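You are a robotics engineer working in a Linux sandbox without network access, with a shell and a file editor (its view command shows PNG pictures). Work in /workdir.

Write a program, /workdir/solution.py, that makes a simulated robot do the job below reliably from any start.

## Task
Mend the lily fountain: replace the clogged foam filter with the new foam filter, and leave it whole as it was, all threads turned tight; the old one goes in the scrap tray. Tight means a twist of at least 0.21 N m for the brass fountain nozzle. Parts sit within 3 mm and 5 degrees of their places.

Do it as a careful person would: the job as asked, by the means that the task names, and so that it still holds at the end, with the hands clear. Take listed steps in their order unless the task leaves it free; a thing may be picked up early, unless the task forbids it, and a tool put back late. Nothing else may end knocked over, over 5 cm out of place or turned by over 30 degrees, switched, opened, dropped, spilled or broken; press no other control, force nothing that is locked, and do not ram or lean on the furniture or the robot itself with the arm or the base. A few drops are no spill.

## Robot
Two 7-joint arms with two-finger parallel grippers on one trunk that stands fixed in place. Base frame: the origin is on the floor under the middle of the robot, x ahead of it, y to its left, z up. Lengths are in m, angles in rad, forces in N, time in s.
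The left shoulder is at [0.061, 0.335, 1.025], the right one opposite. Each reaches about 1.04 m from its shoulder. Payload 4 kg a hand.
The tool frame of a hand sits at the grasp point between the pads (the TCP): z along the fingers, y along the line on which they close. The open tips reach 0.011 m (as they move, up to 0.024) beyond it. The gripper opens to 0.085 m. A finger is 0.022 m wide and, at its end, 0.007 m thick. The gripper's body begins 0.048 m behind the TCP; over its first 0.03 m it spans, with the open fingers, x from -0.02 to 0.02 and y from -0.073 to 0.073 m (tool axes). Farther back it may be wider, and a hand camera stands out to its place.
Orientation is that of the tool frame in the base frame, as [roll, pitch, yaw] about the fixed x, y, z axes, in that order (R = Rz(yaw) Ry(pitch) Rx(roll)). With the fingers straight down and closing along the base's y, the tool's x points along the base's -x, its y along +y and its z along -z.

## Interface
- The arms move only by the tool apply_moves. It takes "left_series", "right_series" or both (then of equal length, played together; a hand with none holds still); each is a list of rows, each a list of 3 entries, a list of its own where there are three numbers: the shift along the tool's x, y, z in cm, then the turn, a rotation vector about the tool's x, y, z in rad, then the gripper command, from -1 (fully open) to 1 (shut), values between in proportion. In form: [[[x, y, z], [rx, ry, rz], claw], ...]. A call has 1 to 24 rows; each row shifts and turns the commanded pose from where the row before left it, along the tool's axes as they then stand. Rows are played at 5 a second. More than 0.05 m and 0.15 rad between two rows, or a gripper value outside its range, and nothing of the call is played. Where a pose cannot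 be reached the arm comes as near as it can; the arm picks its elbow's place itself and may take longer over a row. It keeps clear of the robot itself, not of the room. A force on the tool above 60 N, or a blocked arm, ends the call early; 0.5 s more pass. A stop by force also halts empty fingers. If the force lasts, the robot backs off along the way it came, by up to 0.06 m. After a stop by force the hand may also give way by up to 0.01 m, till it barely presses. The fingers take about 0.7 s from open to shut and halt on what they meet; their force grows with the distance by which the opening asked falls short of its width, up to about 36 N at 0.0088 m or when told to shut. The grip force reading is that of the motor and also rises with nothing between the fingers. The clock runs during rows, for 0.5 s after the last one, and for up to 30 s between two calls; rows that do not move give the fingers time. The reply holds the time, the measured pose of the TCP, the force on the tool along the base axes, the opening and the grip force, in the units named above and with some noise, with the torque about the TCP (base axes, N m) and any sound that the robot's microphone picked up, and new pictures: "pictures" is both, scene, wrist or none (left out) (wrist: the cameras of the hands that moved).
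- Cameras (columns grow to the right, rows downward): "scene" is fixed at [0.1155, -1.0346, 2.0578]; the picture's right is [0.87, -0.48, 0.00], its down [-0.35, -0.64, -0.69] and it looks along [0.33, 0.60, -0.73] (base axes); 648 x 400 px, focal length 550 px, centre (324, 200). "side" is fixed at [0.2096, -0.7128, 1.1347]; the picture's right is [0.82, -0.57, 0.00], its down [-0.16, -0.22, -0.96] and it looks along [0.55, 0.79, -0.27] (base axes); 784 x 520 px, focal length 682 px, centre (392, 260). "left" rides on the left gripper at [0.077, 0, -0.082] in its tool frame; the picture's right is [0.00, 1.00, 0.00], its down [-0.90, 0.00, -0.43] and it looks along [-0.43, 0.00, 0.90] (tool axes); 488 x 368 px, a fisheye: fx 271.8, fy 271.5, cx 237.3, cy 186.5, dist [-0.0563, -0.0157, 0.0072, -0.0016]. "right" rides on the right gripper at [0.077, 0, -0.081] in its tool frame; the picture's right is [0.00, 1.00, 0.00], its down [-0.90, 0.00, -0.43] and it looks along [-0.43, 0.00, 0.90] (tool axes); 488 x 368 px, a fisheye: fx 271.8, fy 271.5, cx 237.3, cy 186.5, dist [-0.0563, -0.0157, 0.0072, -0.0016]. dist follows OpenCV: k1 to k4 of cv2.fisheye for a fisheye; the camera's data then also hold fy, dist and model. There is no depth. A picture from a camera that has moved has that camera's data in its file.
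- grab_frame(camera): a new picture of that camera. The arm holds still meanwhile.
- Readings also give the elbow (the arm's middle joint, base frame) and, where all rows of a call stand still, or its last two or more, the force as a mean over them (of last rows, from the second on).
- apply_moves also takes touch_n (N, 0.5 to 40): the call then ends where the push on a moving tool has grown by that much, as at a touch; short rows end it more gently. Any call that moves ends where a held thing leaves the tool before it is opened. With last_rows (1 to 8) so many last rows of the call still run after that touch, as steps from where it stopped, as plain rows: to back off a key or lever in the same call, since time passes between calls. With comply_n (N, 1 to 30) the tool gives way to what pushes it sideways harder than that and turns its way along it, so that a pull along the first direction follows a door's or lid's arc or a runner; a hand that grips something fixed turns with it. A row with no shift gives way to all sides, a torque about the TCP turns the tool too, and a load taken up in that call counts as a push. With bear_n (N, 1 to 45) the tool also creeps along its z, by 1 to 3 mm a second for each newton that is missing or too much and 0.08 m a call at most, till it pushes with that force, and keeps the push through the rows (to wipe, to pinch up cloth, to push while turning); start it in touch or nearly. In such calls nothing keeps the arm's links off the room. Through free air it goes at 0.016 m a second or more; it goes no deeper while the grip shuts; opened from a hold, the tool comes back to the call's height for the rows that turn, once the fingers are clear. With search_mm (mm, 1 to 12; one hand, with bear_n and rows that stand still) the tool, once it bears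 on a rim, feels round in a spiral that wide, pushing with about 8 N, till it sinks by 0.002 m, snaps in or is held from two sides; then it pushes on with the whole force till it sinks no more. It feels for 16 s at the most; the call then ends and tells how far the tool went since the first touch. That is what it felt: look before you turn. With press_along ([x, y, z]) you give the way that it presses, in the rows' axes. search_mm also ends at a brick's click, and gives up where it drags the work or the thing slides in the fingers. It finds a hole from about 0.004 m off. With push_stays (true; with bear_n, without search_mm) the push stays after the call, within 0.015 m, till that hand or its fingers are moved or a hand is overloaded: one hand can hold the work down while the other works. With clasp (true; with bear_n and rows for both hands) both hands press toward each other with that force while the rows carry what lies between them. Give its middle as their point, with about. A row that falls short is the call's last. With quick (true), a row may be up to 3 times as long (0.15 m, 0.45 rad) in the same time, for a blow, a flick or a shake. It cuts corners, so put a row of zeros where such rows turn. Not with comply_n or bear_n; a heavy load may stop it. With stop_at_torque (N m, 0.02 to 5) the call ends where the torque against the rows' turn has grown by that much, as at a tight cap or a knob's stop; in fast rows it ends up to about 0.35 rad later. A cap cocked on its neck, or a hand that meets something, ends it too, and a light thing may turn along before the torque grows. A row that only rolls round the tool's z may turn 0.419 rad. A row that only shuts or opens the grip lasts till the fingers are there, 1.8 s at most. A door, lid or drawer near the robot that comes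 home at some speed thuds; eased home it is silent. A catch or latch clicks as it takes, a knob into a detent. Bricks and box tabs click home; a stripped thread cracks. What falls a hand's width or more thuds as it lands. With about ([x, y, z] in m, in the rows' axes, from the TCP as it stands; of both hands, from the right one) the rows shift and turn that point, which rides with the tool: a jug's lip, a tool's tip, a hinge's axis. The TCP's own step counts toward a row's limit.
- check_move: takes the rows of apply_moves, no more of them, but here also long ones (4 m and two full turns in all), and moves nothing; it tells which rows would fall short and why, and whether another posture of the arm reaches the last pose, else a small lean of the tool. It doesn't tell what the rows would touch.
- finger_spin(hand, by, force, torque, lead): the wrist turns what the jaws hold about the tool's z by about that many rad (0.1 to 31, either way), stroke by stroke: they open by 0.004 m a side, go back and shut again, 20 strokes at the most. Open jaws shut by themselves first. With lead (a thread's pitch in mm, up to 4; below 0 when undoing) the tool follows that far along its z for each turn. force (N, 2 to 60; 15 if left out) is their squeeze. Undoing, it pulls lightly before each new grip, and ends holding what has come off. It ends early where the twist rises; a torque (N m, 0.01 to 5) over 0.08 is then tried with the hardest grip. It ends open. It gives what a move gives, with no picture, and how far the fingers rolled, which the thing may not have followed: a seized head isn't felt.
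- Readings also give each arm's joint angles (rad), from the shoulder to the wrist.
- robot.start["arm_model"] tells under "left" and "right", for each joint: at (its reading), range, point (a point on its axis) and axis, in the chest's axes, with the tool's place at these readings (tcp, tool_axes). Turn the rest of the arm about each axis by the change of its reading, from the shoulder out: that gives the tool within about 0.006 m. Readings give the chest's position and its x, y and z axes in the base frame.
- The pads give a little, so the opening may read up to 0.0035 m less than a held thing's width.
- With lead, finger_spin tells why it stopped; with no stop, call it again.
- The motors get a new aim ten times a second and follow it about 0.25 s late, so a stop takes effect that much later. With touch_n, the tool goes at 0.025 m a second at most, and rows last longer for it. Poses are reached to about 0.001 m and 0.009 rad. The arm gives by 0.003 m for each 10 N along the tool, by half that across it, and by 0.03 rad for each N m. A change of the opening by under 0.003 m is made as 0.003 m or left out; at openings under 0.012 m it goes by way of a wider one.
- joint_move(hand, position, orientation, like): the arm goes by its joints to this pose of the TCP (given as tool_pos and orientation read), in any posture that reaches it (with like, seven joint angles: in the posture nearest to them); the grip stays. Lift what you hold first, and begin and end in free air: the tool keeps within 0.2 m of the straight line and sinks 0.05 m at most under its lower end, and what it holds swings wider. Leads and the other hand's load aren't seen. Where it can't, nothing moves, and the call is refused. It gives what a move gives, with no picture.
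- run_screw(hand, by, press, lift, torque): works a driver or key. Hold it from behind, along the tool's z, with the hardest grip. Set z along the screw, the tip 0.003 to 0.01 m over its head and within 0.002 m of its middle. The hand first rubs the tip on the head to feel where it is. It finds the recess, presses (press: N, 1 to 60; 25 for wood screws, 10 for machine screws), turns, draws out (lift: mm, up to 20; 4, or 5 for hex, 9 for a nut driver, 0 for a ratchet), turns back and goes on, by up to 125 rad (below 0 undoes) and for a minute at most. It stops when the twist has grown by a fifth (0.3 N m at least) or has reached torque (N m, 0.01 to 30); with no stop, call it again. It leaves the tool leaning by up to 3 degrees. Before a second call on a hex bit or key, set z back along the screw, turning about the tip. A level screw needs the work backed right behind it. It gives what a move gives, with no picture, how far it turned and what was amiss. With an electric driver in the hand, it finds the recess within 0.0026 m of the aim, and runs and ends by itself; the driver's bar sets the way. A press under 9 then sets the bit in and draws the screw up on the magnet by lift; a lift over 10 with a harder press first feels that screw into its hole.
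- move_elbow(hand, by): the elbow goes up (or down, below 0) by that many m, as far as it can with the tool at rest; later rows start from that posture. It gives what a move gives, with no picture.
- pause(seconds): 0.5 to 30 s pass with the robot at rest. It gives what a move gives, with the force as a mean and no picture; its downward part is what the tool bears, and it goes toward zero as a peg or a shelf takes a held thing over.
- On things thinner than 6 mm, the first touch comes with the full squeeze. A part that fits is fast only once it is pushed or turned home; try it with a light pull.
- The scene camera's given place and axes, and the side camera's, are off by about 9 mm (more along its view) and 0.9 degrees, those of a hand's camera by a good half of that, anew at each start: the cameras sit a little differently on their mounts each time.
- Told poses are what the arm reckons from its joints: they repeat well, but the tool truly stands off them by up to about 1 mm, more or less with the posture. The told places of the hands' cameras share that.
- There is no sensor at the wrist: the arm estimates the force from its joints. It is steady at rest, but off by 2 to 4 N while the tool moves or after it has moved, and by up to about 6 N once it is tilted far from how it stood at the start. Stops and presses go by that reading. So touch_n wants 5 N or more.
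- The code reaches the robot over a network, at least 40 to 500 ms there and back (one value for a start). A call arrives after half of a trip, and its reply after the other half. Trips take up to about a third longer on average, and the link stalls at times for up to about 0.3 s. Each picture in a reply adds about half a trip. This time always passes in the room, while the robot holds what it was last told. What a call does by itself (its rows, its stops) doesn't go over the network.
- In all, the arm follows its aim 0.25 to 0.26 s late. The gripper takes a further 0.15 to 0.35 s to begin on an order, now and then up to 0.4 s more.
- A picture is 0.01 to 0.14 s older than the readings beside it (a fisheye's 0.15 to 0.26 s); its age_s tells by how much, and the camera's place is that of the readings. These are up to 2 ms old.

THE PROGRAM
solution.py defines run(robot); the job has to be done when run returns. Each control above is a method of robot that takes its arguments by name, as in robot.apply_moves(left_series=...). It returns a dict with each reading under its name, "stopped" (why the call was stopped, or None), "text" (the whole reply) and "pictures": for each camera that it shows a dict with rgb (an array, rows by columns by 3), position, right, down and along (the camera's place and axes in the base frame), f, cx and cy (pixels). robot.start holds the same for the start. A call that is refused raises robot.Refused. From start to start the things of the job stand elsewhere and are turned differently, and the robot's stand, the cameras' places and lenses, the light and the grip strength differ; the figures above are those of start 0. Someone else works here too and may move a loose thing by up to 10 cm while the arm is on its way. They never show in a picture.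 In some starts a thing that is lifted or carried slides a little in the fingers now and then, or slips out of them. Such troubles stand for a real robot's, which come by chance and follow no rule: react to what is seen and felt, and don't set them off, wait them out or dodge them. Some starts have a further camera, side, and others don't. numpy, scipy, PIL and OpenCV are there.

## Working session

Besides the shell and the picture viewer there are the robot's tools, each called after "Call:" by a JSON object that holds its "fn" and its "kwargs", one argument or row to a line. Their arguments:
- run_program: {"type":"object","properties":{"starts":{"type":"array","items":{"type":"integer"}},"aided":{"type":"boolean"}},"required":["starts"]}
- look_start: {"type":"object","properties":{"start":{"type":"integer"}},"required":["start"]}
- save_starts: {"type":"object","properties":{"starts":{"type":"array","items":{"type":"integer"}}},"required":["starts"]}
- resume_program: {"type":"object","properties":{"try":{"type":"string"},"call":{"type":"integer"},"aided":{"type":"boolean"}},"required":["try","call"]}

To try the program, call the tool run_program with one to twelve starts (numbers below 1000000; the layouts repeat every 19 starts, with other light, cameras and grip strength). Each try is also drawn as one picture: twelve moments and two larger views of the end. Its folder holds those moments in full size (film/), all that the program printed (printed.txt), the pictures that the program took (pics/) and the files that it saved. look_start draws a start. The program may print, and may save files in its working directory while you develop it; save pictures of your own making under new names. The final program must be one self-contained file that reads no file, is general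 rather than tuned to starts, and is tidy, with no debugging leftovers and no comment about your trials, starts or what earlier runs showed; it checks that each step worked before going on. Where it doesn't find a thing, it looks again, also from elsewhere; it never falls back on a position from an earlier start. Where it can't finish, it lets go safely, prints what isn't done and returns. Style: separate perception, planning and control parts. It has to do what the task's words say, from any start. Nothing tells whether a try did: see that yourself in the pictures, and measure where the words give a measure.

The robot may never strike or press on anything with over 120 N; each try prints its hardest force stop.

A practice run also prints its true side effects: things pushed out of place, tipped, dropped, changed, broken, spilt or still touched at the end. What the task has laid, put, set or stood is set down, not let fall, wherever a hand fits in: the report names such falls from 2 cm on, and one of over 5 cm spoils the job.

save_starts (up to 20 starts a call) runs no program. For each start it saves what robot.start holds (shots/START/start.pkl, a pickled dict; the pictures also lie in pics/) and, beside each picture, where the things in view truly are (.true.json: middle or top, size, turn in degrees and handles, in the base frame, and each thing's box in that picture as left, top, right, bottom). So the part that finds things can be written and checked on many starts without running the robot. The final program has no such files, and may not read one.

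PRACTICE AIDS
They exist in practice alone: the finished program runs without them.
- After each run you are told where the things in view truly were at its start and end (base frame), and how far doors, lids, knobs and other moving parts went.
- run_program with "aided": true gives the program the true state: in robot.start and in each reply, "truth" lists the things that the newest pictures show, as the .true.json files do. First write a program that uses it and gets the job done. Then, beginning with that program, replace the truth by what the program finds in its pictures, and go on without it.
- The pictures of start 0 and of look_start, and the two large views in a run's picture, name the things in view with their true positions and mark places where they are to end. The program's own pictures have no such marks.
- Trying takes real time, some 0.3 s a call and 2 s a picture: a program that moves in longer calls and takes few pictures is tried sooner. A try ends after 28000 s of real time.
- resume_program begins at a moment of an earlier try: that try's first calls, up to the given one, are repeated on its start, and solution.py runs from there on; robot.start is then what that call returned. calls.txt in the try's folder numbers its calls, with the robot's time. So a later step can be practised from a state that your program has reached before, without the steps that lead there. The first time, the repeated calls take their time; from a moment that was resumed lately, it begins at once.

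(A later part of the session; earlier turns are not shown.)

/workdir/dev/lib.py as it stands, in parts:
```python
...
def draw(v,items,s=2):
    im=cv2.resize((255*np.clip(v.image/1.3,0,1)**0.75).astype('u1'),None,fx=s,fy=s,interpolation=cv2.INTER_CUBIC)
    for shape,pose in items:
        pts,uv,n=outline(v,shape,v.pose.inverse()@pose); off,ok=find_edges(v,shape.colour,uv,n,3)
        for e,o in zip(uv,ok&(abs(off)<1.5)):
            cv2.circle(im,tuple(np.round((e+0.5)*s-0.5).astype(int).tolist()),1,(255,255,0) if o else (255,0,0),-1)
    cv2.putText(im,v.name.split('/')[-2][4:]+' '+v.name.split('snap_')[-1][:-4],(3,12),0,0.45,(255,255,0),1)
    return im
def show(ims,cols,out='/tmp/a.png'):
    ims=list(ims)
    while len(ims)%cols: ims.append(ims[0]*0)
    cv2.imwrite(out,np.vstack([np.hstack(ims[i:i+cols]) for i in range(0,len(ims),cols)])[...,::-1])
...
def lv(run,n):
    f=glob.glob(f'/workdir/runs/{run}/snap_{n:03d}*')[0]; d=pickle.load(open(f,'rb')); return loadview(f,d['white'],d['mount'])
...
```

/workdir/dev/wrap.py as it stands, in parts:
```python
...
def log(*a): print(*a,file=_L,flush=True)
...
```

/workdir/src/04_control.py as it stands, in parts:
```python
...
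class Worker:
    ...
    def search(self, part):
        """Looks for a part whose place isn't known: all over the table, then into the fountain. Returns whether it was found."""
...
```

```bash
cd /workdir; cat src/05_job.py; cat dev/wrap.py dev/ed.py dev/lib.py dev/ev.sh lg.sh
```

```text
class Mender(Worker):
    """The job itself: one step at a time, chosen from how things stand."""

    def __init__(self, robot):
        super().__init__(robot)
        self.whole_views = []    # of the fountain before it is taken apart
        self.tight = False
        self.in_doubt = False    # whether a step has failed since the table was last looked over

    @property
    def azimuth(self):
        return outward(self.site.foot) + USUAL_SWING

    def survey(self):
        """Finds the fountain, the free table, the tray and the new filter, and calibrates the camera."""
        for shift in ((0, 0, 0), (0.06, 0.05, -0.03), (0, -0.05, 0.05)):
            views = self.overview(np.array(shift))
            foot = find_fountain(views)
            if foot is None:
                continue
            poses = {part: fit_lobes(views, part.shape, Pose(foot + part.seat * UP), 0.005)[0] for part in FOUND[2:]}
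            foot, poses, _ = self.calibrate(views, foot, poses)
            close = []
            for back, height, swing, tilt in ((0.09, 0.27, 0.3, 0.3), (0.07, 0.25, 1.7, 0.15), (0.02, 0.25, 0.45, 0.6)):
                self.arm.follow([Hand(foot - back * heading(outward(foot)) + height * UP, outward(foot) + swing, tilt)])
                close.append(self.look())
            foot, poses, support = self.calibrate(views + close, foot, poses)
            if support > 0.5:
                break
        else:
            raise Failure("the fountain isn't to be seen")
        homes = {part: Pose(part.seat * UP, poses[part].R if part in poses else np.eye(3)) for part in (NEW, *FOUND)}
        bare = bare_table(views, foot)
        self.site = site = Site(foot, homes, bare)
        self.whole_views = views + close
        site.tray = find_tray(views, tray_places(bare, foot))
        if site.tray is not None:
            site.explain(site.tray.p, math.hypot(*TRAY[:2]) / 2)
        found = [pose for pose, support in find_part(views, NEW, site.table, site.open_table()) if support > 0.5]
        site.record(NEW, found[0]) if found else site.lose(NEW)

    # The nozzle's thread

    def reach_over_pipe(self, part):
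        """Brings the open hand over the top part and makes sure that the fountain is where it was."""
        self.arm.grip(part.opening)
        lowest = SMALL if part is NOZZLE else part
        for _ in range(4):
            self.travel(pipe_grip(self.site, lowest).moved(HOVER))
            view = self.look()
            if self.fountain_stayed(view):
                return view
        raise Failure("the fountain doesn't stay in its place")

    def on_nozzle(self, rise=0.0, azimuth=None):
        return gripping(NOZZLE, self.site.seat(NOZZLE).moved(rise * UP), self.arm.hand.azimuth if azimuth is None else azimuth)

    def surround_nozzle(self):
        """Sets the open fingers round the nozzle. Returns the view from above."""
        view = self.reach_over_pipe(NOZZLE)
        self.arm.creep(self.on_nozzle(0.002, self.azimuth))
        return view

    def centre_on_nozzle(self):
        """Views from all sides, with the fingers round the nozzle, tell exactly where its axis is."""
        site, arm = self.site, self.arm
        views = [self.surround_nozzle()]
        for reading in (-1.8, 0.4, WOUND):
            arm.wind(reading)
            views.append(self.look())
        views, self.whole_views = self.whole_views + views, []
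        foot, poses, support = self.calibrate(views, site.foot, {part: site.home(part) for part in FOUND[2:]})
        if support < 0.5:
            raise Failure("the fountain doesn't look as it should")
        site.foot = foot
        arm.settle(self.on_nozzle())

    def nozzle_rise(self):
        """How far the nozzle between the fingers is above its seat, as seen."""
        seat = self.site.seat(NOZZLE)
        pose, support = fit([self.look()], NOZZLE.shape, seat, (0, 0, 0.005), spans=(20, 10, 5, 3))
        return pose.p[2] - seat.p[2] if support > 0.3 else None

    def unscrew(self):
        """Turns the nozzle back stroke by stroke till a light pull lifts it, and takes it off the pipe."""
        site, arm = self.site, self.arm
        self.centre_on_nozzle()
        self.tight = False
        for stroke in range(10):
            self.close_on(NOZZLE, site.seat(NOZZLE).moved((arm.pose.p[2] - self.on_nozzle().p[2]) * UP))
            if stroke == 0:
                self.note_home(NOZZLE)
            arm.wind(-WOUND, lead=THREAD_PITCH)
            low = arm.pose.p[2]
            if arm.lift(low + 0.006, 7, 0.002) and arm.lift(self.clear_height(), 12):
                site.stack.pop()
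                return
            arm.shift((low - arm.pose.p[2]) * UP)
            self.let_go()
            arm.wind(WOUND)
            arm.settle(self.on_nozzle(min(0.001 * (stroke + 1), 0.004)))
        self.leave_nozzle()
        raise Failure("the nozzle doesn't come off")

    def screw_tight(self):
        """Turns the nozzle down its thread till the twist rises, and proves that it is home and tight."""
        arm = self.arm
        if not arm.is_at(self.on_nozzle(), 0.012, 0.2):
            self.surround_nozzle()
        arm.creep(self.on_nozzle(0.004))
        for _ in range(12):
            arm.grip(NOZZLE.width + 0.01)
            arm.wind(-WOUND)
            rise = self.nozzle_rise()
            if rise is None:
                break
            arm.settle(self.on_nozzle(min(max(rise, 0.0), 0.005)))
            arm.grip(0.0)
            if arm.wind(WOUND, lead=THREAD_PITCH, stop_at_torque=0.25) and self.holds_twist():
                rise = self.nozzle_rise()
                self.tight = rise is not None and rise < 0.0015
                break
        self.leave_nozzle()
        if rise is None:
            self.site.lose(NOZZLE)
        elif not self.tight:
            self.unscrew()
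            raise Failure("the nozzle doesn't screw home")

    def holds_twist(self):
        """Turns on slowly with the hardest grip, and has the wrist try the twist. Ends with open fingers."""
        arm = self.arm
        arm.grip(NOZZLE.width + 0.01)
        arm.wind(0.0)
        arm.settle(self.on_nozzle())
        arm.grip(0.0)
        arm.roll(0.4, step=0.05)
        stopped = arm.spin(by=1.5, force=20, torque=0.27, lead=THREAD_PITCH * 1000)
        arm.grip(NOZZLE.opening)
        return TWISTED in stopped

    def leave_nozzle(self):
        arm = self.arm
        arm.grip(NOZZLE.opening)
        arm.roll(arm.hand.azimuth - self.azimuth)
        arm.follow([gripping(SMALL, self.site.seat(SMALL), self.azimuth).moved(HOVER)], step=0.012)

    # The parts that slide on the pipe

    def note_home(self, part):
        """Remembers where a part just gripped is seen to sit, as the aim for putting it back."""
        site = self.site
        pose = self.check_load().tool @ self.held
        if norm(pose.p - site.seat(part).p) < 0.003 and pose.lean < 0.06:
            site.homes[part] = Pose(pose.p - site.foot, site.homes[part].R)

    def check_seated(self, part):
        """Makes sure from over the pipe that this part is the top one and sits on its seat."""
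        view, seat = self.reach_over_pipe(part), self.site.seat(part)
        pose, support = fit_lobes([view], part.shape, seat, (0, 0.001, 0.01), 0, rot(self.arm.hand.azimuth * UP), (24, 12, 6, 3))
        if support < 0.25 or abs(pose.p[2] - seat.p[2]) > 0.003:
            self.site.lose(part)
            raise Failure(f"the {part.name} doesn't sit right")

    def slide_off(self, part):
        site = self.site
        self.check_seated(part)
        self.arm.settle(pipe_grip(site, part))
        site.stack.pop()
        self.close_on(part, site.seat(part))
        if not part.soft:    # the basin's wall hides a filter from the camera
            self.note_home(part)
        self.lift_off_pipe()
        self.check_load()

    def over_pipe(self):
        """The hand that holds its part just over the pipe's tip, turned as the part was before."""
        home = self.site.home(self.part)
        aim = home.moved((PIPE_TOP + 0.005 - self.part.seat) * UP)
        tilt = upright_tilt(self.held)
        if abs(tilt - self.part.tilt) < 0.05:
            tilt = self.part.tilt
        hand = Hand(np.zeros(3), self.azimuth, tilt)
        if self.part.shape.lobed:
            turn = wrap(bearing(home.R[:, 0]) - bearing((hand.pose @ self.held).R[:, 0]), math.pi / 4)
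            hand = replace(hand, azimuth=hand.azimuth + turn)
        return hand.moved(aim.p - (hand.pose @ self.held).p)

    def line_up(self):
        """Holds the part over the pipe's tip. Returns False if it has slid too far in the fingers to go on."""
        for _ in range(5):
            self.travel(self.over_pipe())
            view = self.check_load()
            if not fit_for_pipe(self.part, self.held):
                return False
            if self.fountain_stayed(self.look_past_load(view)):
                self.arm.settle(self.over_pipe())
                return True
        raise Failure("the fountain doesn't stay in its place")

    def slide_on(self):
        """Threads the held part onto the pipe, lowers it to its seat and lets go."""
        arm, part = self.arm, self.part
        top = self.over_pipe().p[2]
        seated = top - (PIPE_TOP + 0.005 - part.seat)
        if part.soft:
            self.push_filter_home(seated)
        else:
            slack = 0.0065 if part is NOZZLE else 0.003
            for force in (6, 8, 8, 8):
                arm.lower(seated - 0.003, force, 0.005)
                if arm.pose.p[2] < seated + slack:
                    break
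                arm.feel_for_hole()
            if arm.pose.p[2] > seated + slack:
                arm.shift((top - arm.pose.p[2]) * UP)
                raise Failure(f"the {part.name} doesn't go onto the pipe")
        self.let_go()
        self.site.stack.append(part)

    def push_filter_home(self, height):
        """The core widens the squeezed foam, which can feel like a slip; the picture afterwards tells."""
        for force in (6, 10, 14):
            try:
                self.arm.lower(height - 0.002, force, 0.005)
            except Lost:
                if self.arm.pose.p[2] > height + CORE_TOP:
                    raise
            if self.arm.pose.p[2] < height + 0.001:
                break

    def put_on(self):
        part = self.part
        if not self.line_up():
            return
        self.slide_on()
        if part is not NOZZLE:
            self.arm.shift(HOVER)
            self.check_seated(part)

    # The old filter

    def scrap(self):
        """Sets the held filter in the tray; on the table instead, for a steeper grip, if the hand doesn't get in."""
        site = self.site
        self.locate_tray()
        self.check_load()
        tilt, relief = resting_tilt(OLD, self.held), site.relief(0.0)
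        hands = (placing(OLD, self.held, site.tray.p + TRAY_FLOOR * UP, azimuth, tilt) for azimuth in swings(site.tray.p))
        hand = next((hand for hand in hands if workable(hand, relief, hand_points(OLD.width))), None)
        if hand is None:
            self.park()
        else:
            self.set_down(hand)
            self.locate_tray()

    # Choosing what to do next

    def take_off_top(self):
        part = self.site.stack[-1]
        self.unscrew() if part is NOZZLE else self.slide_off(part)

    def fetch(self, part):
        hand = rescue_grip(self.site, part) if part is OLD else working_grip(self.site, part)
        if hand is not None:
            self.pick_up(part, hand)
        elif not self.rescue(part):
            raise Failure(f"the {part.name} can't be reached")

    def recover(self, astray):
        """Looks for the parts that are lost and stands up those that lie askew. What can't be got at may be under the top part."""
        site = self.site
        if any(self.search(part) if site.loose[part] is None else self.rescue(part) for part in astray):
            return
        trouble = f"the {astray[0].name} can't be {'found' if site.loose[astray[0]] is None else 'reached'}"
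        under = any(site.loose[part] is None or site.from_pipe(part, site.loose[part]) < BASIN.radius for part in astray)
        if under and site.stack:
            self.take_off_top()
        for part in astray:
            site.lose(part)    # to be seen anew
        if not self.part:
            raise Failure(trouble)

    def wanted(self):
        """The part that has to be moved next, once those that have to come off are off. None when all is done."""
        stack = self.site.stack
        if not self.site.in_tray(OLD):
            return OLD
        return MENDED[len(stack)] if len(stack) < len(MENDED) else None

    def step(self):
        """Does the next thing that is due. Returns False when nothing is."""
        site = self.site
        astray = [part for part in site.loose if not site.stands(part) and not (part is OLD and site.in_tray(part))]
        in_order = tuple(site.stack) == MENDED[:len(site.stack)]
        if self.in_doubt:
            self.in_doubt = False
            self.take_stock()
        elif self.part is OLD:
            self.scrap()
        elif self.part:
            due = in_order and not astray and self.part is self.wanted()
            self.put_on() if due and fit_for_pipe(self.part, self.held) else self.park()
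        elif astray:
            self.recover(astray)
        elif not in_order:
            self.take_off_top()
        elif self.wanted():
            self.fetch(self.wanted())
        elif not self.tight:
            self.screw_tight()
        else:
            return False
        return True

    def book_loss(self):
        part, self.part, self.held = self.part, None, None
        if part:
            print(f"The {part.name} has slipped out of the fingers.")
            self.site.lose(part)
        self.arm.grip((part or NOZZLE).opening)

    def mend(self):
        self.arm.move_other_aside()
        if abs(self.arm.hand.azimuth) > math.pi:
            self.arm.unwind()
        self.survey()
        failures = 0
        for _ in range(90):
            try:
                if not self.step():
                    return
            except Lost:
                self.book_loss()
            except Failure as failure:
                failures += 1
                if failures > 5:
                    raise
                print(f"Trying again: {failure}.")
                self.in_doubt = True
        raise Failure("the job takes too many steps")

    def undone(self):
        """What is left of the job, in words."""
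        if not self.site:
            return ["the filter isn't changed"]
        left = [] if self.site.in_tray(OLD) else ["the clogged filter isn't in the scrap tray"]
        left += [f"the {part.name} isn't on the fountain" for part in MENDED if part not in self.site.stack]
        return left if self.tight else [*left, "the nozzle isn't screwed tight"]

    def withdraw(self):
        """Sets down whatever is still held and takes the hand out of the way."""
        if self.part:
            self.park()
        if self.site:
            self.travel(READY)


def run(robot):
    mender = Mender(robot)
    for task, name in ((mender.mend, "The work"), (mender.withdraw, "Withdrawing the hand")):
        try:
            task()
        except (Failure, Lost, robot.Refused) as trouble:
            print(f"{name} had to stop: {trouble}.")
    left = mender.undone()
    print(f"Not done: {'; '.join(left)}." if left else "The fountain is mended and the clogged filter is in the scrap tray.")


# ======================= DEV ONLY =======================
import pickle as _pk, sys as _sys, traceback as _tb, time as _time
np.set_printoptions(precision=1,suppress=True,linewidth=200)
_L=None; _T={}; _N=[0,0]; _M=[None]
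_KEY={SMALL:'small lily',LARGE:'large lily',COVER:'pump cover',OLD:'clogged',NEW:'new foam',NOZZLE:'nozzle'}
def log(*a): print(*a,file=_L,flush=True)
def _tr(part):
    t=next((t for k,t in _T.items() if _KEY[part] in k),None); return t
def _err(part,pose):
    t=_tr(part)
    if t is None or pose is None: return ''
    return f"err {(pose.on_axis(part.shape.height/2)-t['centre'])*1000} lean {math.degrees(pose.lean):.0f}/{t['tilt']}"
class _Robot:
    def __init__(s,r): s.r=r; s.start=r.start; s.Refused=r.Refused
    def __getattr__(s,name):
        def call(**kw):
            _N[1]+=1; rep=getattr(s.r,name)(**kw); fr=[f.name for f in _tb.extract_stack()[-7:-1] if f.name not in('play','<genexpr>','call','w','note')]
            for t in rep.get('truth') or []: _T[t['name']]=t
            if name=='grab_frame':
                _N[0]+=1; m=_M[0]
                _pk.dump(dict(pic=rep['pictures']['left'],rep={k:v for k,v in m.arm.reading.items() if k not in('pictures','text','truth')},truth=rep.get('truth'),mount=m.mount,white=m.white),open(f'snap_{_N[0]:03d}_{fr[-2]}_left.pkl','wb')); log(f'   snap {_N[0]} {fr[-2]}')
            elif name!='pause':
                o={k:(len(v) if 'series' in k else v) for k,v in kw.items() if k not in('press_along','hand','like','position','orientation')}; h=[l for l in rep['text'].split('\n') if 'heard' in l]
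                log(f"#{_N[1]} {rep['time_s']:.0f}s {'>'.join(fr[-2:])}",*o.values(),rep['left_tool_pos'],'F',rep['left_contact_force'],'w',rep['left_gripper_width'],rep['left_grip_force'],'q',np.array(rep['left_joint angles']),(rep['stopped'] or '')[:150].replace('(left hand)',''),*h)
            return rep
        return call
def _hook(cls,name,after):
    f=getattr(cls,name)
    def w(self,*a,**k):
        try: r=f(self,*a,**k)
        except Exception as e: log(f'  !{name} {e!r}'); raise
        s=after(self,r,*a)
        if s is not None: log(f'  ={name}',s)
        return r
    setattr(cls,name,w)
def _fe(m): 
    t=_T.get('fountain basin'); return '' if t is None else (m-np.array(t['centre'])+0.0855*UP)*1000
_hook(Worker,'calibrate',lambda s,r,*a:f'mount {s.mount*1000} foot {r[0]*1000} {_fe(r[0])} sup {r[2]:.2f}')
_hook(Worker,'check_load',lambda s,r:f'{s.part.name} held {s.held.p*1000} tilt {upright_tilt(s.held):.2f} {_err(s.part,r.tool@s.held)}')
_hook(Worker,'still_there',lambda s,r,p:f'{p.name} {r} {_err(p,s.site.loose[p])}')
_hook(Site,'record',lambda s,r,p,q:f'{p.name} {q.p*1000} {_err(p,q)}')
_hook(Worker,'inspect',lambda s,r,p,q:f'{p.name} {r is not None} guess {_err(p,q)} final {_err(p,r)}')
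_hook(Worker,'fountain_stayed',lambda s,r,v:f'{r} {_fe(s.site.foot)}')
_hook(Worker,'locate_tray',lambda s,r:f"{s.site.tray.p*1000} {(s.site.tray.p-_T['scrap']['top'])*1000 if 'scrap' in _T else ''}")
_hook(Mender,'nozzle_rise',lambda s,r:f"{r if r is None else round(r*1000,1)} {(_tr(NOZZLE) or {}).get('centre')} {(_tr(NOZZLE) or {}).get('yaw')}")
_hook(Mender,'holds_twist',lambda s,r:r)
def _pp(p): return None if p is None else (p.p,p.R)
def _dump(s,f):
    t=s.site
    _pk.dump(dict(foot=t.foot,homes={k.name:_pp(v) for k,v in t.homes.items()},stack=[p.name for p in t.stack],loose={k.name:_pp(v) for k,v in t.loose.items()},tray=_pp(t.tray),top=np.packbits(t.top>0),ground=np.packbits(t.ground),mount=s.mount,white=s.white,part=s.part and s.part.name,held=_pp(s.held),bias=_pp(s.bias),claw=s.arm.claw,tight=s.tight,hand=(s.arm.hand.p,s.arm.hand.azimuth,s.arm.hand.tilt),opening=s.arm.opening),open(f,'wb'))
_hook(Mender,'survey',lambda s,r:_dump(s,f'state_{_N[1]:03d}.pkl'))
def _state(s,r):
    _dump(s,f'state_{_N[1]:03d}.pkl')
    return f"STEP call {_N[1]} hold {s.part and s.part.name} stack {[p.name[:5] for p in s.site.stack]} loose { {p.name[:5]:None if q is None else (q.p*1000).round().tolist() for p,q in s.site.loose.items()} }"
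_hook(Mender,'step',_state)
for _n in ('fit','find_part'):
    def _mk(f,_n=_n):
        def w(*a,**k):
            r=f(*a,**k); c=_tb.extract_stack()[-2].name
            if c[0]!='<' and c not in('find_part','find_basin','fit_lobes'): log(f'     {_n} in {c}:', [((q.p*1000).round().tolist(),round(q.lean,2),round(float(u),2)) for q,u in r[:3]] if _n=='find_part' else f'sup {r[1]:.2f} d {(r[0].p-a[2].p)*1000}')
            return r
        return w
    globals()[_n]=_mk(globals()[_n])
_init=Mender.__init__
def _i(s,r): _init(s,r); _M[0]=s
Mender.__init__=_i
# deliberate drops, to practise the recovery
import os as _os, json as _json
_K=_os.getcwd().split('start')[-1].split('_')[0]
_D=_json.load(open('/workdir/dev/drops.json')).get(_K)
if _D:
    _travel=Worker.travel
    def _t(s,goal):
        if _D.get('done') or s.part is None or not s.part.name.startswith(_D['part']): return _travel(s,goal)
        _D['n']=_D.get('n',1)-1
        if _D['n']>0: return _travel(s,goal)
        _D['done']=1; arm=s.arm; part=s.part
        poses=[arm.pose]+[h.pose for h in straightened(route(s.site,arm.hand,goal,s.body(),0.015))]
        rows=[r for a,b in zip(poses,poses[1:]) for r in rows_between(a,b,arm.claw,0.02)]
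        k=_D['row']%len(rows); arm.claw=1-2*(part.opening+0.005)/FULL_OPENING
        rows=rows[:k]+[[r[0],r[1],arm.claw] for r in (rows[k:]+[[[0,0,0],[0,0,0],0]]*5)[:6]]
        log('DROP',_D,len(rows)); arm.play(rows); arm.wait(1.5); raise Lost
    Worker.travel=_t
    _step=Mender.step
    def _s(s):
        if _D.get('done') and _D.get('stop',1) and not s.part and all(s.site.stands(p) or s.site.in_tray(p) for p in s.site.loose): log('RECOVERED'); print('RECOVERED'); return False
        return _step(s)
    Mender.step=_s
_run=run
def run(robot):
    global _L
    _L=open('log.txt','w'); t=_time.time()
    for x in robot.start.get('truth') or []: _T[x['name']]=x
    try: _run(_Robot(robot))
    except Exception: _tb.print_exc(file=_L); _L.flush(); print(_tb.format_exc()[-600:])
    log('real',_time.time()-t)
def rep(f,a,b,n=1):
    p='/workdir/src/'+f; s=open(p).read(); assert s.count(a)>=1,(f,a[:60]); assert n!=1 or s.count(a)==1,('multi',a[:60]); open(p,'w').write(s.replace(a,b))
def repdef(f,name,new):
    import re
    p='/workdir/src/'+f; L=open(p).read().split('\n')
    i=[k for k,l in enumerate(L) if re.match(r'\s*def '+name+r'\(',l)]; assert len(i)==1,(name,i); i=i[0]; ind=len(L[i])-len(L[i].lstrip()); j=i+1
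    while j<len(L) and (not L[j].strip() or len(L[j])-len(L[j].lstrip())>ind): j+=1
    while not L[j-1].strip(): j-=1
    L[i:j]=new.strip('\n').split('\n') if new.strip() else []; open(p,'w').write('\n'.join(L))
M,P,T,PL,C,J='01_models.py','02_perception.py','02b_table.py','03_planning.py','04_control.py','05_job.py'
import pickle,glob,time,sys
for _f in sorted(glob.glob('/workdir/src/0[0-3]*.py')): exec(compile(open(_f).read(),_f,'exec'))
KEY={SMALL:'small lily',LARGE:'large lily',COVER:'pump cover',OLD:'clogged',NEW:'new foam',NOZZLE:'nozzle','basin':'basin','tray':'scrap'}
BY={'small':SMALL,'large':LARGE,'cover':COVER,'old':OLD,'new':NEW,'nozzle':NOZZLE}
def loadview(f,white=None,mount=np.zeros(6)):
    d=pickle.load(open(f,'rb')); r=d['rep']
    if white is None: white=table_white(d['pic']['rgb'])
    v=View(d['pic'],Pose(np.array(r['left_tool_pos']),Rotation.from_euler('xyz',r['left_orientation']).as_matrix()),r['left_gripper_width'],white,mount)
    v.truth={k:t for k in KEY for t in d['truth'] or [] if KEY[k] in t['name']}; v.name=f; v.white=white; return v
def tpose(v,k):
    t=v.truth[k]; return Pose(np.array(t['centre'])-(0.171 if k=='basin' else k.shape.height)/2*UP,rot(UP*math.radians(t['yaw'])))
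def draw(v,items,s=2):
    im=cv2.resize((255*np.clip(v.image/1.3,0,1)**0.75).astype('u1'),None,fx=s,fy=s,interpolation=cv2.INTER_CUBIC)
    for shape,pose in items:
        pts,uv,n=outline(v,shape,v.pose.inverse()@pose); off,ok=find_edges(v,shape.colour,uv,n,3)
        for e,o in zip(uv,ok&(abs(off)<1.5)):
            cv2.circle(im,tuple(np.round((e+0.5)*s-0.5).astype(int).tolist()),1,(255,255,0) if o else (255,0,0),-1)
    cv2.putText(im,v.name.split('/')[-2][4:]+' '+v.name.split('snap_')[-1][:-4],(3,12),0,0.45,(255,255,0),1)
    return im
def show(ims,cols,out='/tmp/a.png'):
    ims=list(ims)
    while len(ims)%cols: ims.append(ims[0]*0)
    cv2.imwrite(out,np.vstack([np.hstack(ims[i:i+cols]) for i in range(0,len(ims),cols)])[...,::-1])
RUNS=sorted(glob.glob('/workdir/runs/008*')+glob.glob('/workdir/runs/009*'))
np.set_printoptions(precision=1,suppress=True,linewidth=200)
def lv(run,n):
    f=glob.glob(f'/workdir/runs/{run}/snap_{n:03d}*')[0]; d=pickle.load(open(f,'rb')); return loadview(f,d['white'],d['mount'])
def tfull(v,p):
    t=v.truth[p]; return Pose(np.array(t['centre'])-p.shape.height/2*UP,rot(UP*math.radians(t['yaw'])))
PN={p.name:p for p in (NEW,*FOUND)}
def loadsite(f):
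    d=pickle.load(open(f,'rb')); P=lambda x:None if x is None else Pose(*x)
    un=lambda a:np.unpackbits(a)[:CELLS[0]*CELLS[1]].reshape(CELLS)
    s=Site(d['foot'],{PN[k]:P(v) for k,v in d['homes'].items()},un(d['top'])>0); s.top=un(d['top']); s.ground=un(d['ground'])>0
    s.stack=[PN[k] for k in d['stack']]; s.loose={PN[k]:P(v) for k,v in d['loose'].items()}; s.tray=P(d['tray']); s.d=d
    s.hand=Hand(*d['hand']); s.part=d['part'] and PN[d['part']]; s.held=P(d['held']); return s
def states(run): return sorted(glob.glob(f'/workdir/runs/{run}/state_*.pkl'))
def sitemap(s):
    h=s.heights(); im=np.dstack([np.clip(h/0.2,0,1)**0.5*255,s.ground*90,s.top*90]).astype('u1'); return np.ascontiguousarray(im[::-1,::-1][100:420,100:620])
#!/bin/bash
# ev.sh run [max]: the events after the first drop or loss
n=$(grep -n 'DROP\|!step' runs/$1/log.txt | head -1 | cut -d: -f1); sed -n "$n,\$p" runs/$1/log.txt | grep 'find_part\|=inspect\|STEP\|!step\|=still\|=check_load\|TOUCH\|changed by' | sed 's/loose.*//; s/ q \[.*//; s/  */ /g; s/stack.*//' | cut -c1-150 | head -${2:-20}
#!/bin/bash
# lg.sh run from to
sed -n "$2,$3p" runs/$1*/log.txt | grep -v 'settle>\|>grip\|fountain_stayed\|  snap' | sed 's/ q \[[^]]*\]//; s/stopped in row//; s/the force on the tool changed.*/TOUCH/; s/; the command.*//; s/ loose {.*//' | cut -c1-${4:-160}
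```

```bash
cd /workdir; cat dev/glare.py; dev/ev.sh 018_start13 30; echo; dev/ev.sh 018_start14 30; echo; dev/ev.sh 018_start1 16
```

```text
exec(open('dev/lib.py').read())
import os,re
def gained(f,target):
    d=pickle.load(open(f,'rb')); w=d['white']; g=1 if target is None else target/w[0]
    pic=dict(d['pic']); pic['rgb']=np.clip(pic['rgb']*g,0,255).astype('u1'); r=d['rep']
    v=View(pic,Pose(np.array(r['left_tool_pos']),Rotation.from_euler('xyz',r['left_orientation']).as_matrix()),r['left_gripper_width'],np.minimum(w*g,255),d['mount']); v.name=f
    v.truth={k:t for k in KEY for t in d['truth'] or [] if KEY[k] in t['name']}; return v
if __name__=='__main__':
  new=dict(COLOURS); part=BY[sys.argv[1]]
  for mode in ('old','new')[0 if part is SMALL else 1:]:
    COLOURS['pink']=new['pink'] if mode=='new' else (lambda a,b,v,g:ramp(a, 0.15, 0.3) * ramp(b, -0.08, 0.0))
    for target in (None,230,250,275):
        out=[]
        for run in ('014_start0','014_start3','014_start7','014_start10','014_start12','014_start17'):
            L=open(f'runs/{run}/log.txt').read().split('\n'); last=None
            for l in L:
                if l.startswith('   snap'): last=int(l.split()[1])
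                if re.match(r'  =(still_there|check_load|record) '+part.name,l) and last>9:
                    v=gained(glob.glob(f'runs/{run}/snap_{last:03d}*')[0],target)
                    if part not in v.truth or v.truth[part]['tilt']>2: continue
                    t=tfull(v,part); g=t.moved(np.array([0.001,-0.001,0]))
                    ref=fit_lobes([gained(v.name,None)],part.shape,g,(0.005,0.005,0))[0]
                    p,s=fit([v],part.shape,ref.moved(np.array([0.001,-0.001,0])),(0.005,0.005,0))
                    out.append((s,norm(p.p-ref.p)*1000,abs(math.degrees(wrap(bearing(p.R[:,0])-bearing(ref.R[:,0]))))))
        o=np.array(out); print(part.name,mode,target,len(o),'sup min/med %.2f %.2f'%(o[:,0].min(),np.median(o[:,0])),'err med/max %.1f %.1f'%(np.median(o[:,1]),o[:,1].max()),'yaw %.1f'%o[:,2].max())
 !step Lost()
 find_part in search: [([597.0, 159.0, 874.0], 1.14, 0.49), ([569.0, 161.0, 822.0], 1.31, 0.28), ([600.0, 137.0, 784.0], 1.27, 0.23)]
 find_part in inspect: [([600.0, 178.0, 853.0], 0.11, 0.26), ([633.0, 148.0, 755.0], 0.35, 0.14)]
 =inspect pump cover False guess err [-0.4 2.4 0.6] lean 65/61 final 
 find_part in inspect: [([605.0, 205.0, 860.0], 1.36, 0.19), ([618.0, 165.0, 827.0], 0.38, 0.16)]
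 =inspect pump cover False guess err [ -4.3 -10.8 -55.1] lean 75/61 final 
 find_part in search: [([600.0, 181.0, 854.0], 0.02, 0.21), ([627.0, 154.0, 893.0], 0.09, 0.07)]
 find_part in inspect: [([586.0, 193.0, 872.0], 1.45, 0.19), ([632.0, 154.0, 832.0], 1.39, 0.18), ([641.0, 174.0, 773.0], 1.08, 0.16)]
 =inspect pump cover False guess err [ 1. -1.4 -2.6] lean 1/61 final 
 =check_load clogged filter held [13.2 -0. 21.7] tilt 0.75 err [-0.1 -0.4 -0. ] lean 0/0
 =step STEP call 219 hold clogged filter 
 =check_load clogged filter held [13.6 -0. 22. ] tilt 0.75 err [-0.6 0.6 0. ] lean 37/37
 =check_load clogged filter held [13.1 0.1 22.1] tilt 0.75 err [-0.1 -0.1 -0.6] lean 0/0
 =step STEP call 236 hold None 
 find_part in search: [([631.0, 222.0, 789.0], 1.05, 0.69), ([608.0, -157.0, 776.0], 1.53, 0.1), ([569.0, 457.0, 804.0], 3.04, 0.05)]
 find_part in inspect: [([631.0, 223.0, 788.0], 0.99, 0.59)]
 =inspect pump cover True guess err [-15.6 -8. 9.1] lean 60/125 final err [-12.8 -9. 9.4] lean 57/125
 =step STEP call 258 hold None 
 !step Failure("the pump cover can't be reached")
 =step STEP call 268 hold None 
 find_part in search: [([631.0, 222.0, 789.0], 1.05, 0.67), ([477.0, 72.0, 927.0], 1.46, 0.17), ([562.0, -59.0, 842.0], 0.97, 0.06)]
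 find_part in inspect: [([632.0, 223.0, 787.0], 1.02, 0.52)]
 =inspect pump cover True guess err [-15.9 -8.3 9.2] lean 60/125 final err [-13.5 -8.5 8.1] lean 59/125
 =step STEP call 290 hold None 
 !step Failure("the pump cover can't be reached")
 =step STEP call 300 hold None 
 find_part in search: [([635.0, 221.0, 790.0], 1.21, 0.67)]
 find_part in inspect: [([632.0, 223.0, 788.0], 1.03, 0.54), ([574.0, 204.0, 774.0], 1.66, 0.17)]
 =inspect pump cover True guess err [-15. -6.8 6.5] lean 70/125 final err [-13.7 -8.4 8.7] lean 59/125
 =step STEP call 322 hold None 

 !step Lost()
 find_part in search: [([654.0, 54.0, 797.0], 1.6, 0.53), ([606.0, 38.0, 772.0], 1.59, 0.36), ([584.0, 102.0, 777.0], 1.45, 0.15)]
 find_part in inspect: [([658.0, 50.0, 780.0], 1.58, 0.3), ([599.0, 64.0, 766.0], 0.3, 0.21)]
 =inspect pump cover False guess err [ 0.3 0.2 -2.3] lean 92/93 final 
 find_part in inspect: [([638.0, 71.0, 780.0], 1.52, 0.19)]
 =inspect pump cover False guess err [ -8.2 10.1 -26.3] lean 91/93 final 
 find_part in search: [([653.0, 40.0, 772.0], 1.51, 0.21), ([576.0, 87.0, 773.0], 1.69, 0.21), ([687.0, 139.0, 916.0], 0.0, 0.0)]
 find_part in inspect: [([587.0, 26.0, 778.0], 1.38, 0.21), ([639.0, 74.0, 781.0], 1.48, 0.16)]
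 =inspect pump cover False guess err [ 0. -11.3 -24.5] lean 86/93 final 
 find_part in inspect: [([642.0, 54.0, 798.0], 1.45, 0.23), ([585.0, 86.0, 784.0], 1.87, 0.18)]
 =inspect pump cover False guess err [-49.6 3.4 -28. ] lean 97/93 final 
 =check_load clogged filter held [13.9 0. 21.9] tilt 0.75 err [ 0.3 0.6 -0.5] lean 0/0
 =step STEP call 218 hold clogged filter 
 =check_load clogged filter held [13.9 0. 21.9] tilt 0.75 err [-1. 0.8 -0.7] lean 26/26
 =check_load clogged filter held [14.2 0. 21.9] tilt 0.75 err [-0.5 0.6 -0.9] lean 0/0
 =step STEP call 235 hold None 
 find_part in search: [([706.0, 31.0, 863.0], 1.39, 0.34), ([1065.0, 477.0, 783.0], 1.7, 0.28), ([585.0, 102.0, 774.0], 1.62, 0.12)]
 find_part in inspect: [([714.0, 49.0, 887.0], 0.22, 0.09)]
 =inspect pump cover False guess err [112.3 -11.5 72.9] lean 80/114 final 
 =inspect pump cover False guess err [427.7 404.9 -15.8] lean 98/114 final 
 find_part in search: [([600.0, 34.0, 751.0], 0.13, 0.17)]
 !step Failure("the pump cover can't be found")
 =step STEP call 278 hold None 
 find_part in search: [([707.0, 32.0, 866.0], 1.53, 0.38), ([596.0, 114.0, 779.0], 1.9, 0.12)]
 find_part in inspect: [([715.0, 50.0, 886.0], 0.29, 0.1)]
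 =inspect pump cover False guess err [113.9 -12.4 72.2] lean 88/114 final 
 find_part in search: [([601.0, 34.0, 746.0], 0.23, 0.19), ([694.0, 148.0, 912.0], 0.07, 0.01)]
 find_part in inspect: [([615.0, 47.0, 793.0], 1.19, 0.3)]
 =inspect pump cover False guess err [-26.1 -14.8 -21.3] lean 13/114 final 
 !step Failure("the pump cover can't be found")

 !step Lost()
 find_part in search: [([550.0, -98.0, 757.0], 1.75, 0.86), ([631.0, 185.0, 888.0], 1.05, 0.21), ([772.0, 46.0, 744.0], 0.76, 0.25)]
 find_part in inspect: [([547.0, -96.0, 762.0], 2.17, 0.91)]
 =inspect nozzle True guess err [1.3 1.2 2.4] lean 100/124 final err [ 0.8 1.3 -0. ] lean 124/124
 =step STEP call 95 hold None 
 !step Failure("the nozzle can't be reached")
 =step STEP call 104 hold None 
 find_part in search: [([550.0, -98.0, 757.0], 1.73, 0.82), ([755.0, 181.0, 766.0], 2.09, 0.23), ([640.0, 186.0, 889.0], 1.0, 0.14)]
 find_part in inspect: [([547.0, -97.0, 762.0], 2.17, 0.94)]
 =inspect nozzle True guess err [1.1 1.2 2.1] lean 99/124 final err [0.9 1.2 0. ] lean 124/124
 =step STEP call 126 hold None 
 !step Failure("the nozzle can't be reached")
 =step STEP call 135 hold None 
 find_part in search: [([549.0, -98.0, 758.0], 1.78, 0.82), ([640.0, 185.0, 888.0], 0.97, 0.18), ([778.0, 187.0, 741.0], 0.59, 0.23)]
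 find_part in inspect: [([547.0, -96.0, 761.0], 2.15, 0.91)]
 =inspect nozzle True guess err [0.7 1.3 2. ] lean 102/124 final err [ 0.8 1.2 -0.2] lean 123/124
```

```bash
cd /workdir; grep -n 'snap\|=inspect\|find_part' runs/018_start13/log.txt | sed -n '1,200p' | awk '/look_at|overview|inspect|find_part/' | cut -c1-90 | sed -n '1,70p' | awk '{printf "%s | ", $0} END{print ""}' | sed 's/  */ /g' | cut -c1-2500; echo; grep -n 'snap\|=inspect\|find_part' runs/018_start14/log.txt | awk '/look_at|overview|inspect|find_part/' | cut -c1-60 | sed -n '1,60p' | awk '{printf "%s | ", $0} END{print ""}' | sed 's/  */ /g' | cut -c1-2500
```

```text
16: find_part in survey: [([557.0, 448.0, 740.0], 0.01, 1.0)] | 167: find_part in search: [([597.0, 159.0, 874.0], 1.14, 0.49), ([569.0, 161.0, 822.0] | 177: find_part in inspect: [([600.0, 178.0, 853.0], 0.11, 0.26), ([633.0, 148.0, 755.0 | 178: =inspect pump cover False guess err [-0.4 2.4 0.6] lean 65/61 final | 189: find_part in inspect: [([605.0, 205.0, 860.0], 1.36, 0.19), ([618.0, 165.0, 827.0 | 190: =inspect pump cover False guess err [ -4.3 -10.8 -55.1] lean 75/61 final | 201: find_part in search: [([600.0, 181.0, 854.0], 0.02, 0.21), ([627.0, 154.0, 893.0] | 212: find_part in inspect: [([586.0, 193.0, 872.0], 1.45, 0.19), ([632.0, 154.0, 832.0 | 213: =inspect pump cover False guess err [ 1. -1.4 -2.6] lean 1/61 final | 256: find_part in search: [([631.0, 222.0, 789.0], 1.05, 0.69), ([608.0, -157.0, 776.0 | 266: find_part in inspect: [([631.0, 223.0, 788.0], 0.99, 0.59)] | 267: =inspect pump cover True guess err [-15.6 -8. 9.1] lean 60/125 final err [-12.8 | 290: find_part in search: [([631.0, 222.0, 789.0], 1.05, 0.67), ([477.0, 72.0, 927.0], | 300: find_part in inspect: [([632.0, 223.0, 787.0], 1.02, 0.52)] | 301: =inspect pump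 cover True guess err [-15.9 -8.3 9.2] lean 60/125 final err [-13.5 | 324: find_part in search: [([635.0, 221.0, 790.0], 1.21, 0.67)] | 334: find_part in inspect: [([632.0, 223.0, 788.0], 1.03, 0.54), ([574.0, 204.0, 774.0 | 335: =inspect pump cover True guess err [-15. -6.8 6.5] lean 70/125 final err [-13.7 | 358: find_part in search: [([631.0, 222.0, 789.0], 1.04, 0.6)] | 368: find_part in inspect: [([608.0, 206.0, 808.0], 2.21, 0.69)] | 369: =inspect pump cover True guess err [-15.5 -8.3 9.1] lean 60/125 final err [ 1.9 | 392: find_part in search: [([625.0, 214.0, 777.0], 0.26, 0.67)] | 402: find_part in inspect: [([621.0, 220.0, 772.0], 0.16, 0.4)] | 403: =inspect pump cover True guess err [-7.2 -2.8 10.6] lean 15/125 final err [-4.7 -2.1 | 432: find_part in search: [([626.0, 214.0, 779.0], 0.25, 0.6)] | 442: find_part in inspect: [([619.0, 214.0, 800.0], 1.46, 0.26), ([618.0, 183.0, 745.0 | 443: =inspect pump cover False guess err [-8.3 -3.6 13.1] lean 14/125 final | 454: find_part in search: [([619.0, 213.0, 815.0], 3.02, 0.47), ([520.0, 103.0, 933.0] | 464: find_part in inspect: [([621.0, 222.0, 770.0], 0.2, 0.39)] | 465: =inspect pump cover False guess err [-4.3 -4.5 -7.2] lean 173/125 final | 

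16: find_part in survey: [([653.0, 249.0, 740.0], 0.03, | 167: find_part in search: [([654.0, 54.0, 797.0], 1.6, 0 | 174: find_part in inspect: [([658.0, 50.0, 780.0], 1.58, | 175: =inspect pump cover False guess err [ 0.3 0.2 -2.3] l | 182: find_part in inspect: [([638.0, 71.0, 780.0], 1.52, | 183: =inspect pump cover False guess err [ -8.2 10.1 -26.3 | 193: find_part in search: [([653.0, 40.0, 772.0], 1.51, | 201: find_part in inspect: [([587.0, 26.0, 778.0], 1.38, | 202: =inspect pump cover False guess err [ 0. -11.3 -24.5 | 212: find_part in inspect: [([642.0, 54.0, 798.0], 1.45, | 213: =inspect pump cover False guess err [-49.6 3.4 -28. | 256: find_part in search: [([706.0, 31.0, 863.0], 1.39, | 263: find_part in inspect: [([714.0, 49.0, 887.0], 0.22, | 264: =inspect pump cover False guess err [112.3 -11.5 72.9 | 267: =inspect pump cover False guess err [427.7 404.9 -15.8 | 277: find_part in search: [([600.0, 34.0, 751.0], 0.13, | 297: find_part in search: [([707.0, 32.0, 866.0], 1.53, | 304: find_part in inspect: [([715.0, 50.0, 886.0], 0.29, | 305: =inspect pump cover False guess err [113.9 -12.4 72.2 | 315: find_part in search: [([601.0, 34.0, 746.0], 0.23, | 326: find_part in inspect: [([615.0, 47.0, 793.0], 1.19, | 327: =inspect pump cover False guess err [-26.1 -14.8 -21.3 | 347: find_part in search: [([707.0, 32.0, 864.0], 1.48, | 354: find_part in inspect: [([708.0, 47.0, 889.0], 0.26, | 355: =inspect pump cover False guess err [114. -11.4 71.9 | 365: find_part in inspect: [([602.0, 62.0, 787.0], 1.38, | 366: =inspect pump cover False guess err [-31.1 -19. -5.6 | 377: find_part in search: [([598.0, 30.0, 750.0], 0.19, | 397: find_part in search: [([708.0, 28.0, 858.0], 1.22, | 404: find_part in inspect: [([702.0, 13.0, 934.0], 1.52, | 405: =inspect pump cover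 False guess err [111.6 -9.8 73. | 415: find_part in search: [([600.0, 34.0, 750.0], 0.15, | 435: find_part in search: [([553.0, 115.0, 777.0], 1.66, | 445: find_part in search: [([622.0, 72.0, 768.0], 0.35, | 452: find_part in inspect: [([620.0, 44.0, 776.0], 1.33, | 453: =inspect pump cover False guess err [-6.7 16.9 0.3] l | 460: find_part in inspect: [([622.0, 28.0, 792.0], 1.48, | 461: =inspect pump cover False guess err [-21.8 -11.9 -26.9 | 481: find_part in search: [([580.0, 133.0, 801.0], 2.76, | 491: find_part in search: [([600.0, 34.0, 748.0], 0.14, | 502: find_part in inspect: [([631.0, 41.0, 760.0], 0.13, | 503: =inspect pump cover False guess err [-24.7 -13.4 -18.2 | 
```

```bash
cd /workdir; cat > dev/groups.py <<'E'
exec(open('dev/lib.py').read())
import re
def groups(run):
    out=[];cur=[];st=None
    for l in open(f'runs/{run}/log.txt'):
        if l.startswith('   snap'): cur.append(int(l.split()[1]))
        m=re.search(r'STEP call (\d+)',l)
        if m: st=int(m.group(1)); cur=[]
        if l.startswith('  !step') or l.startswith('  =') : 
            if not l.startswith('  =record'): cur=[] if 'find_part' not in l else cur
        m=re.match(r'\s+find_part in (\w+)',l)
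        if m: out.append((m.group(1),cur,st)); cur=[]
    return out
if __name__=='__main__':
    for r in sys.argv[1:]: print(r,groups(r)[:14])
E
python3 dev/groups.py 018_start13 018_start14
cat > /tmp/v.py <<'E'
exec(open('dev/groups.py').read().split("if __name__")[0])
ims=[]
for run,gi in (('018_start13',2),('018_start13',8),('018_start14',2),('018_start14',12)):
    g=groups(run)[gi]; print(g)
    for n in g[1][:4]:
        v=lv(run,n); ims.append(draw(v,[],1))
    while len(ims)%4: ims.append(ims[0]*0)
show(ims,4)
E
python3 /tmp/v.py
```

```text
018_start13 [('survey', [], None), ('search', [27, 28, 29], 139), ('inspect', [30, 31, 32, 33], 139), ('inspect', [34, 35, 36, 37], 139), ('search', [38, 39, 40, 41], 139), ('inspect', [42, 43, 44, 45], 139), ('search', [53, 54, 55], 236), ('inspect', [56, 57, 58, 59], 236), ('search', [63, 64, 65], 268), ('inspect', [66, 67, 68, 69], 268), ('search', [73, 74, 75], 300), ('inspect', [76, 77, 78, 79], 300), ('search', [83, 84, 85], 332), ('inspect', [86, 87, 88, 89], 332)]
018_start14 [('survey', [], None), ('search', [27, 28, 29], 139), ('inspect', [30, 31, 32], 139), ('inspect', [33, 34, 35], 139), ('search', [36, 37, 38, 39], 139), ('inspect', [40, 41, 42], 139), ('inspect', [43, 44, 45, 46], 139), ('search', [54, 55, 56], 235), ('inspect', [57, 58, 59], 235), ('search', [61, 62, 63, 64], 235), ('search', [68, 69, 70], 278), ('inspect', [71, 72, 73], 278), ('search', [74, 75, 76, 77], 278), ('inspect', [78, 79, 80, 81], 278)]
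('inspect', [30, 31, 32, 33], 139)
('search', [63, 64, 65], 268)
('inspect', [30, 31, 32], 139)
('search', [74, 75, 76, 77], 278)
```

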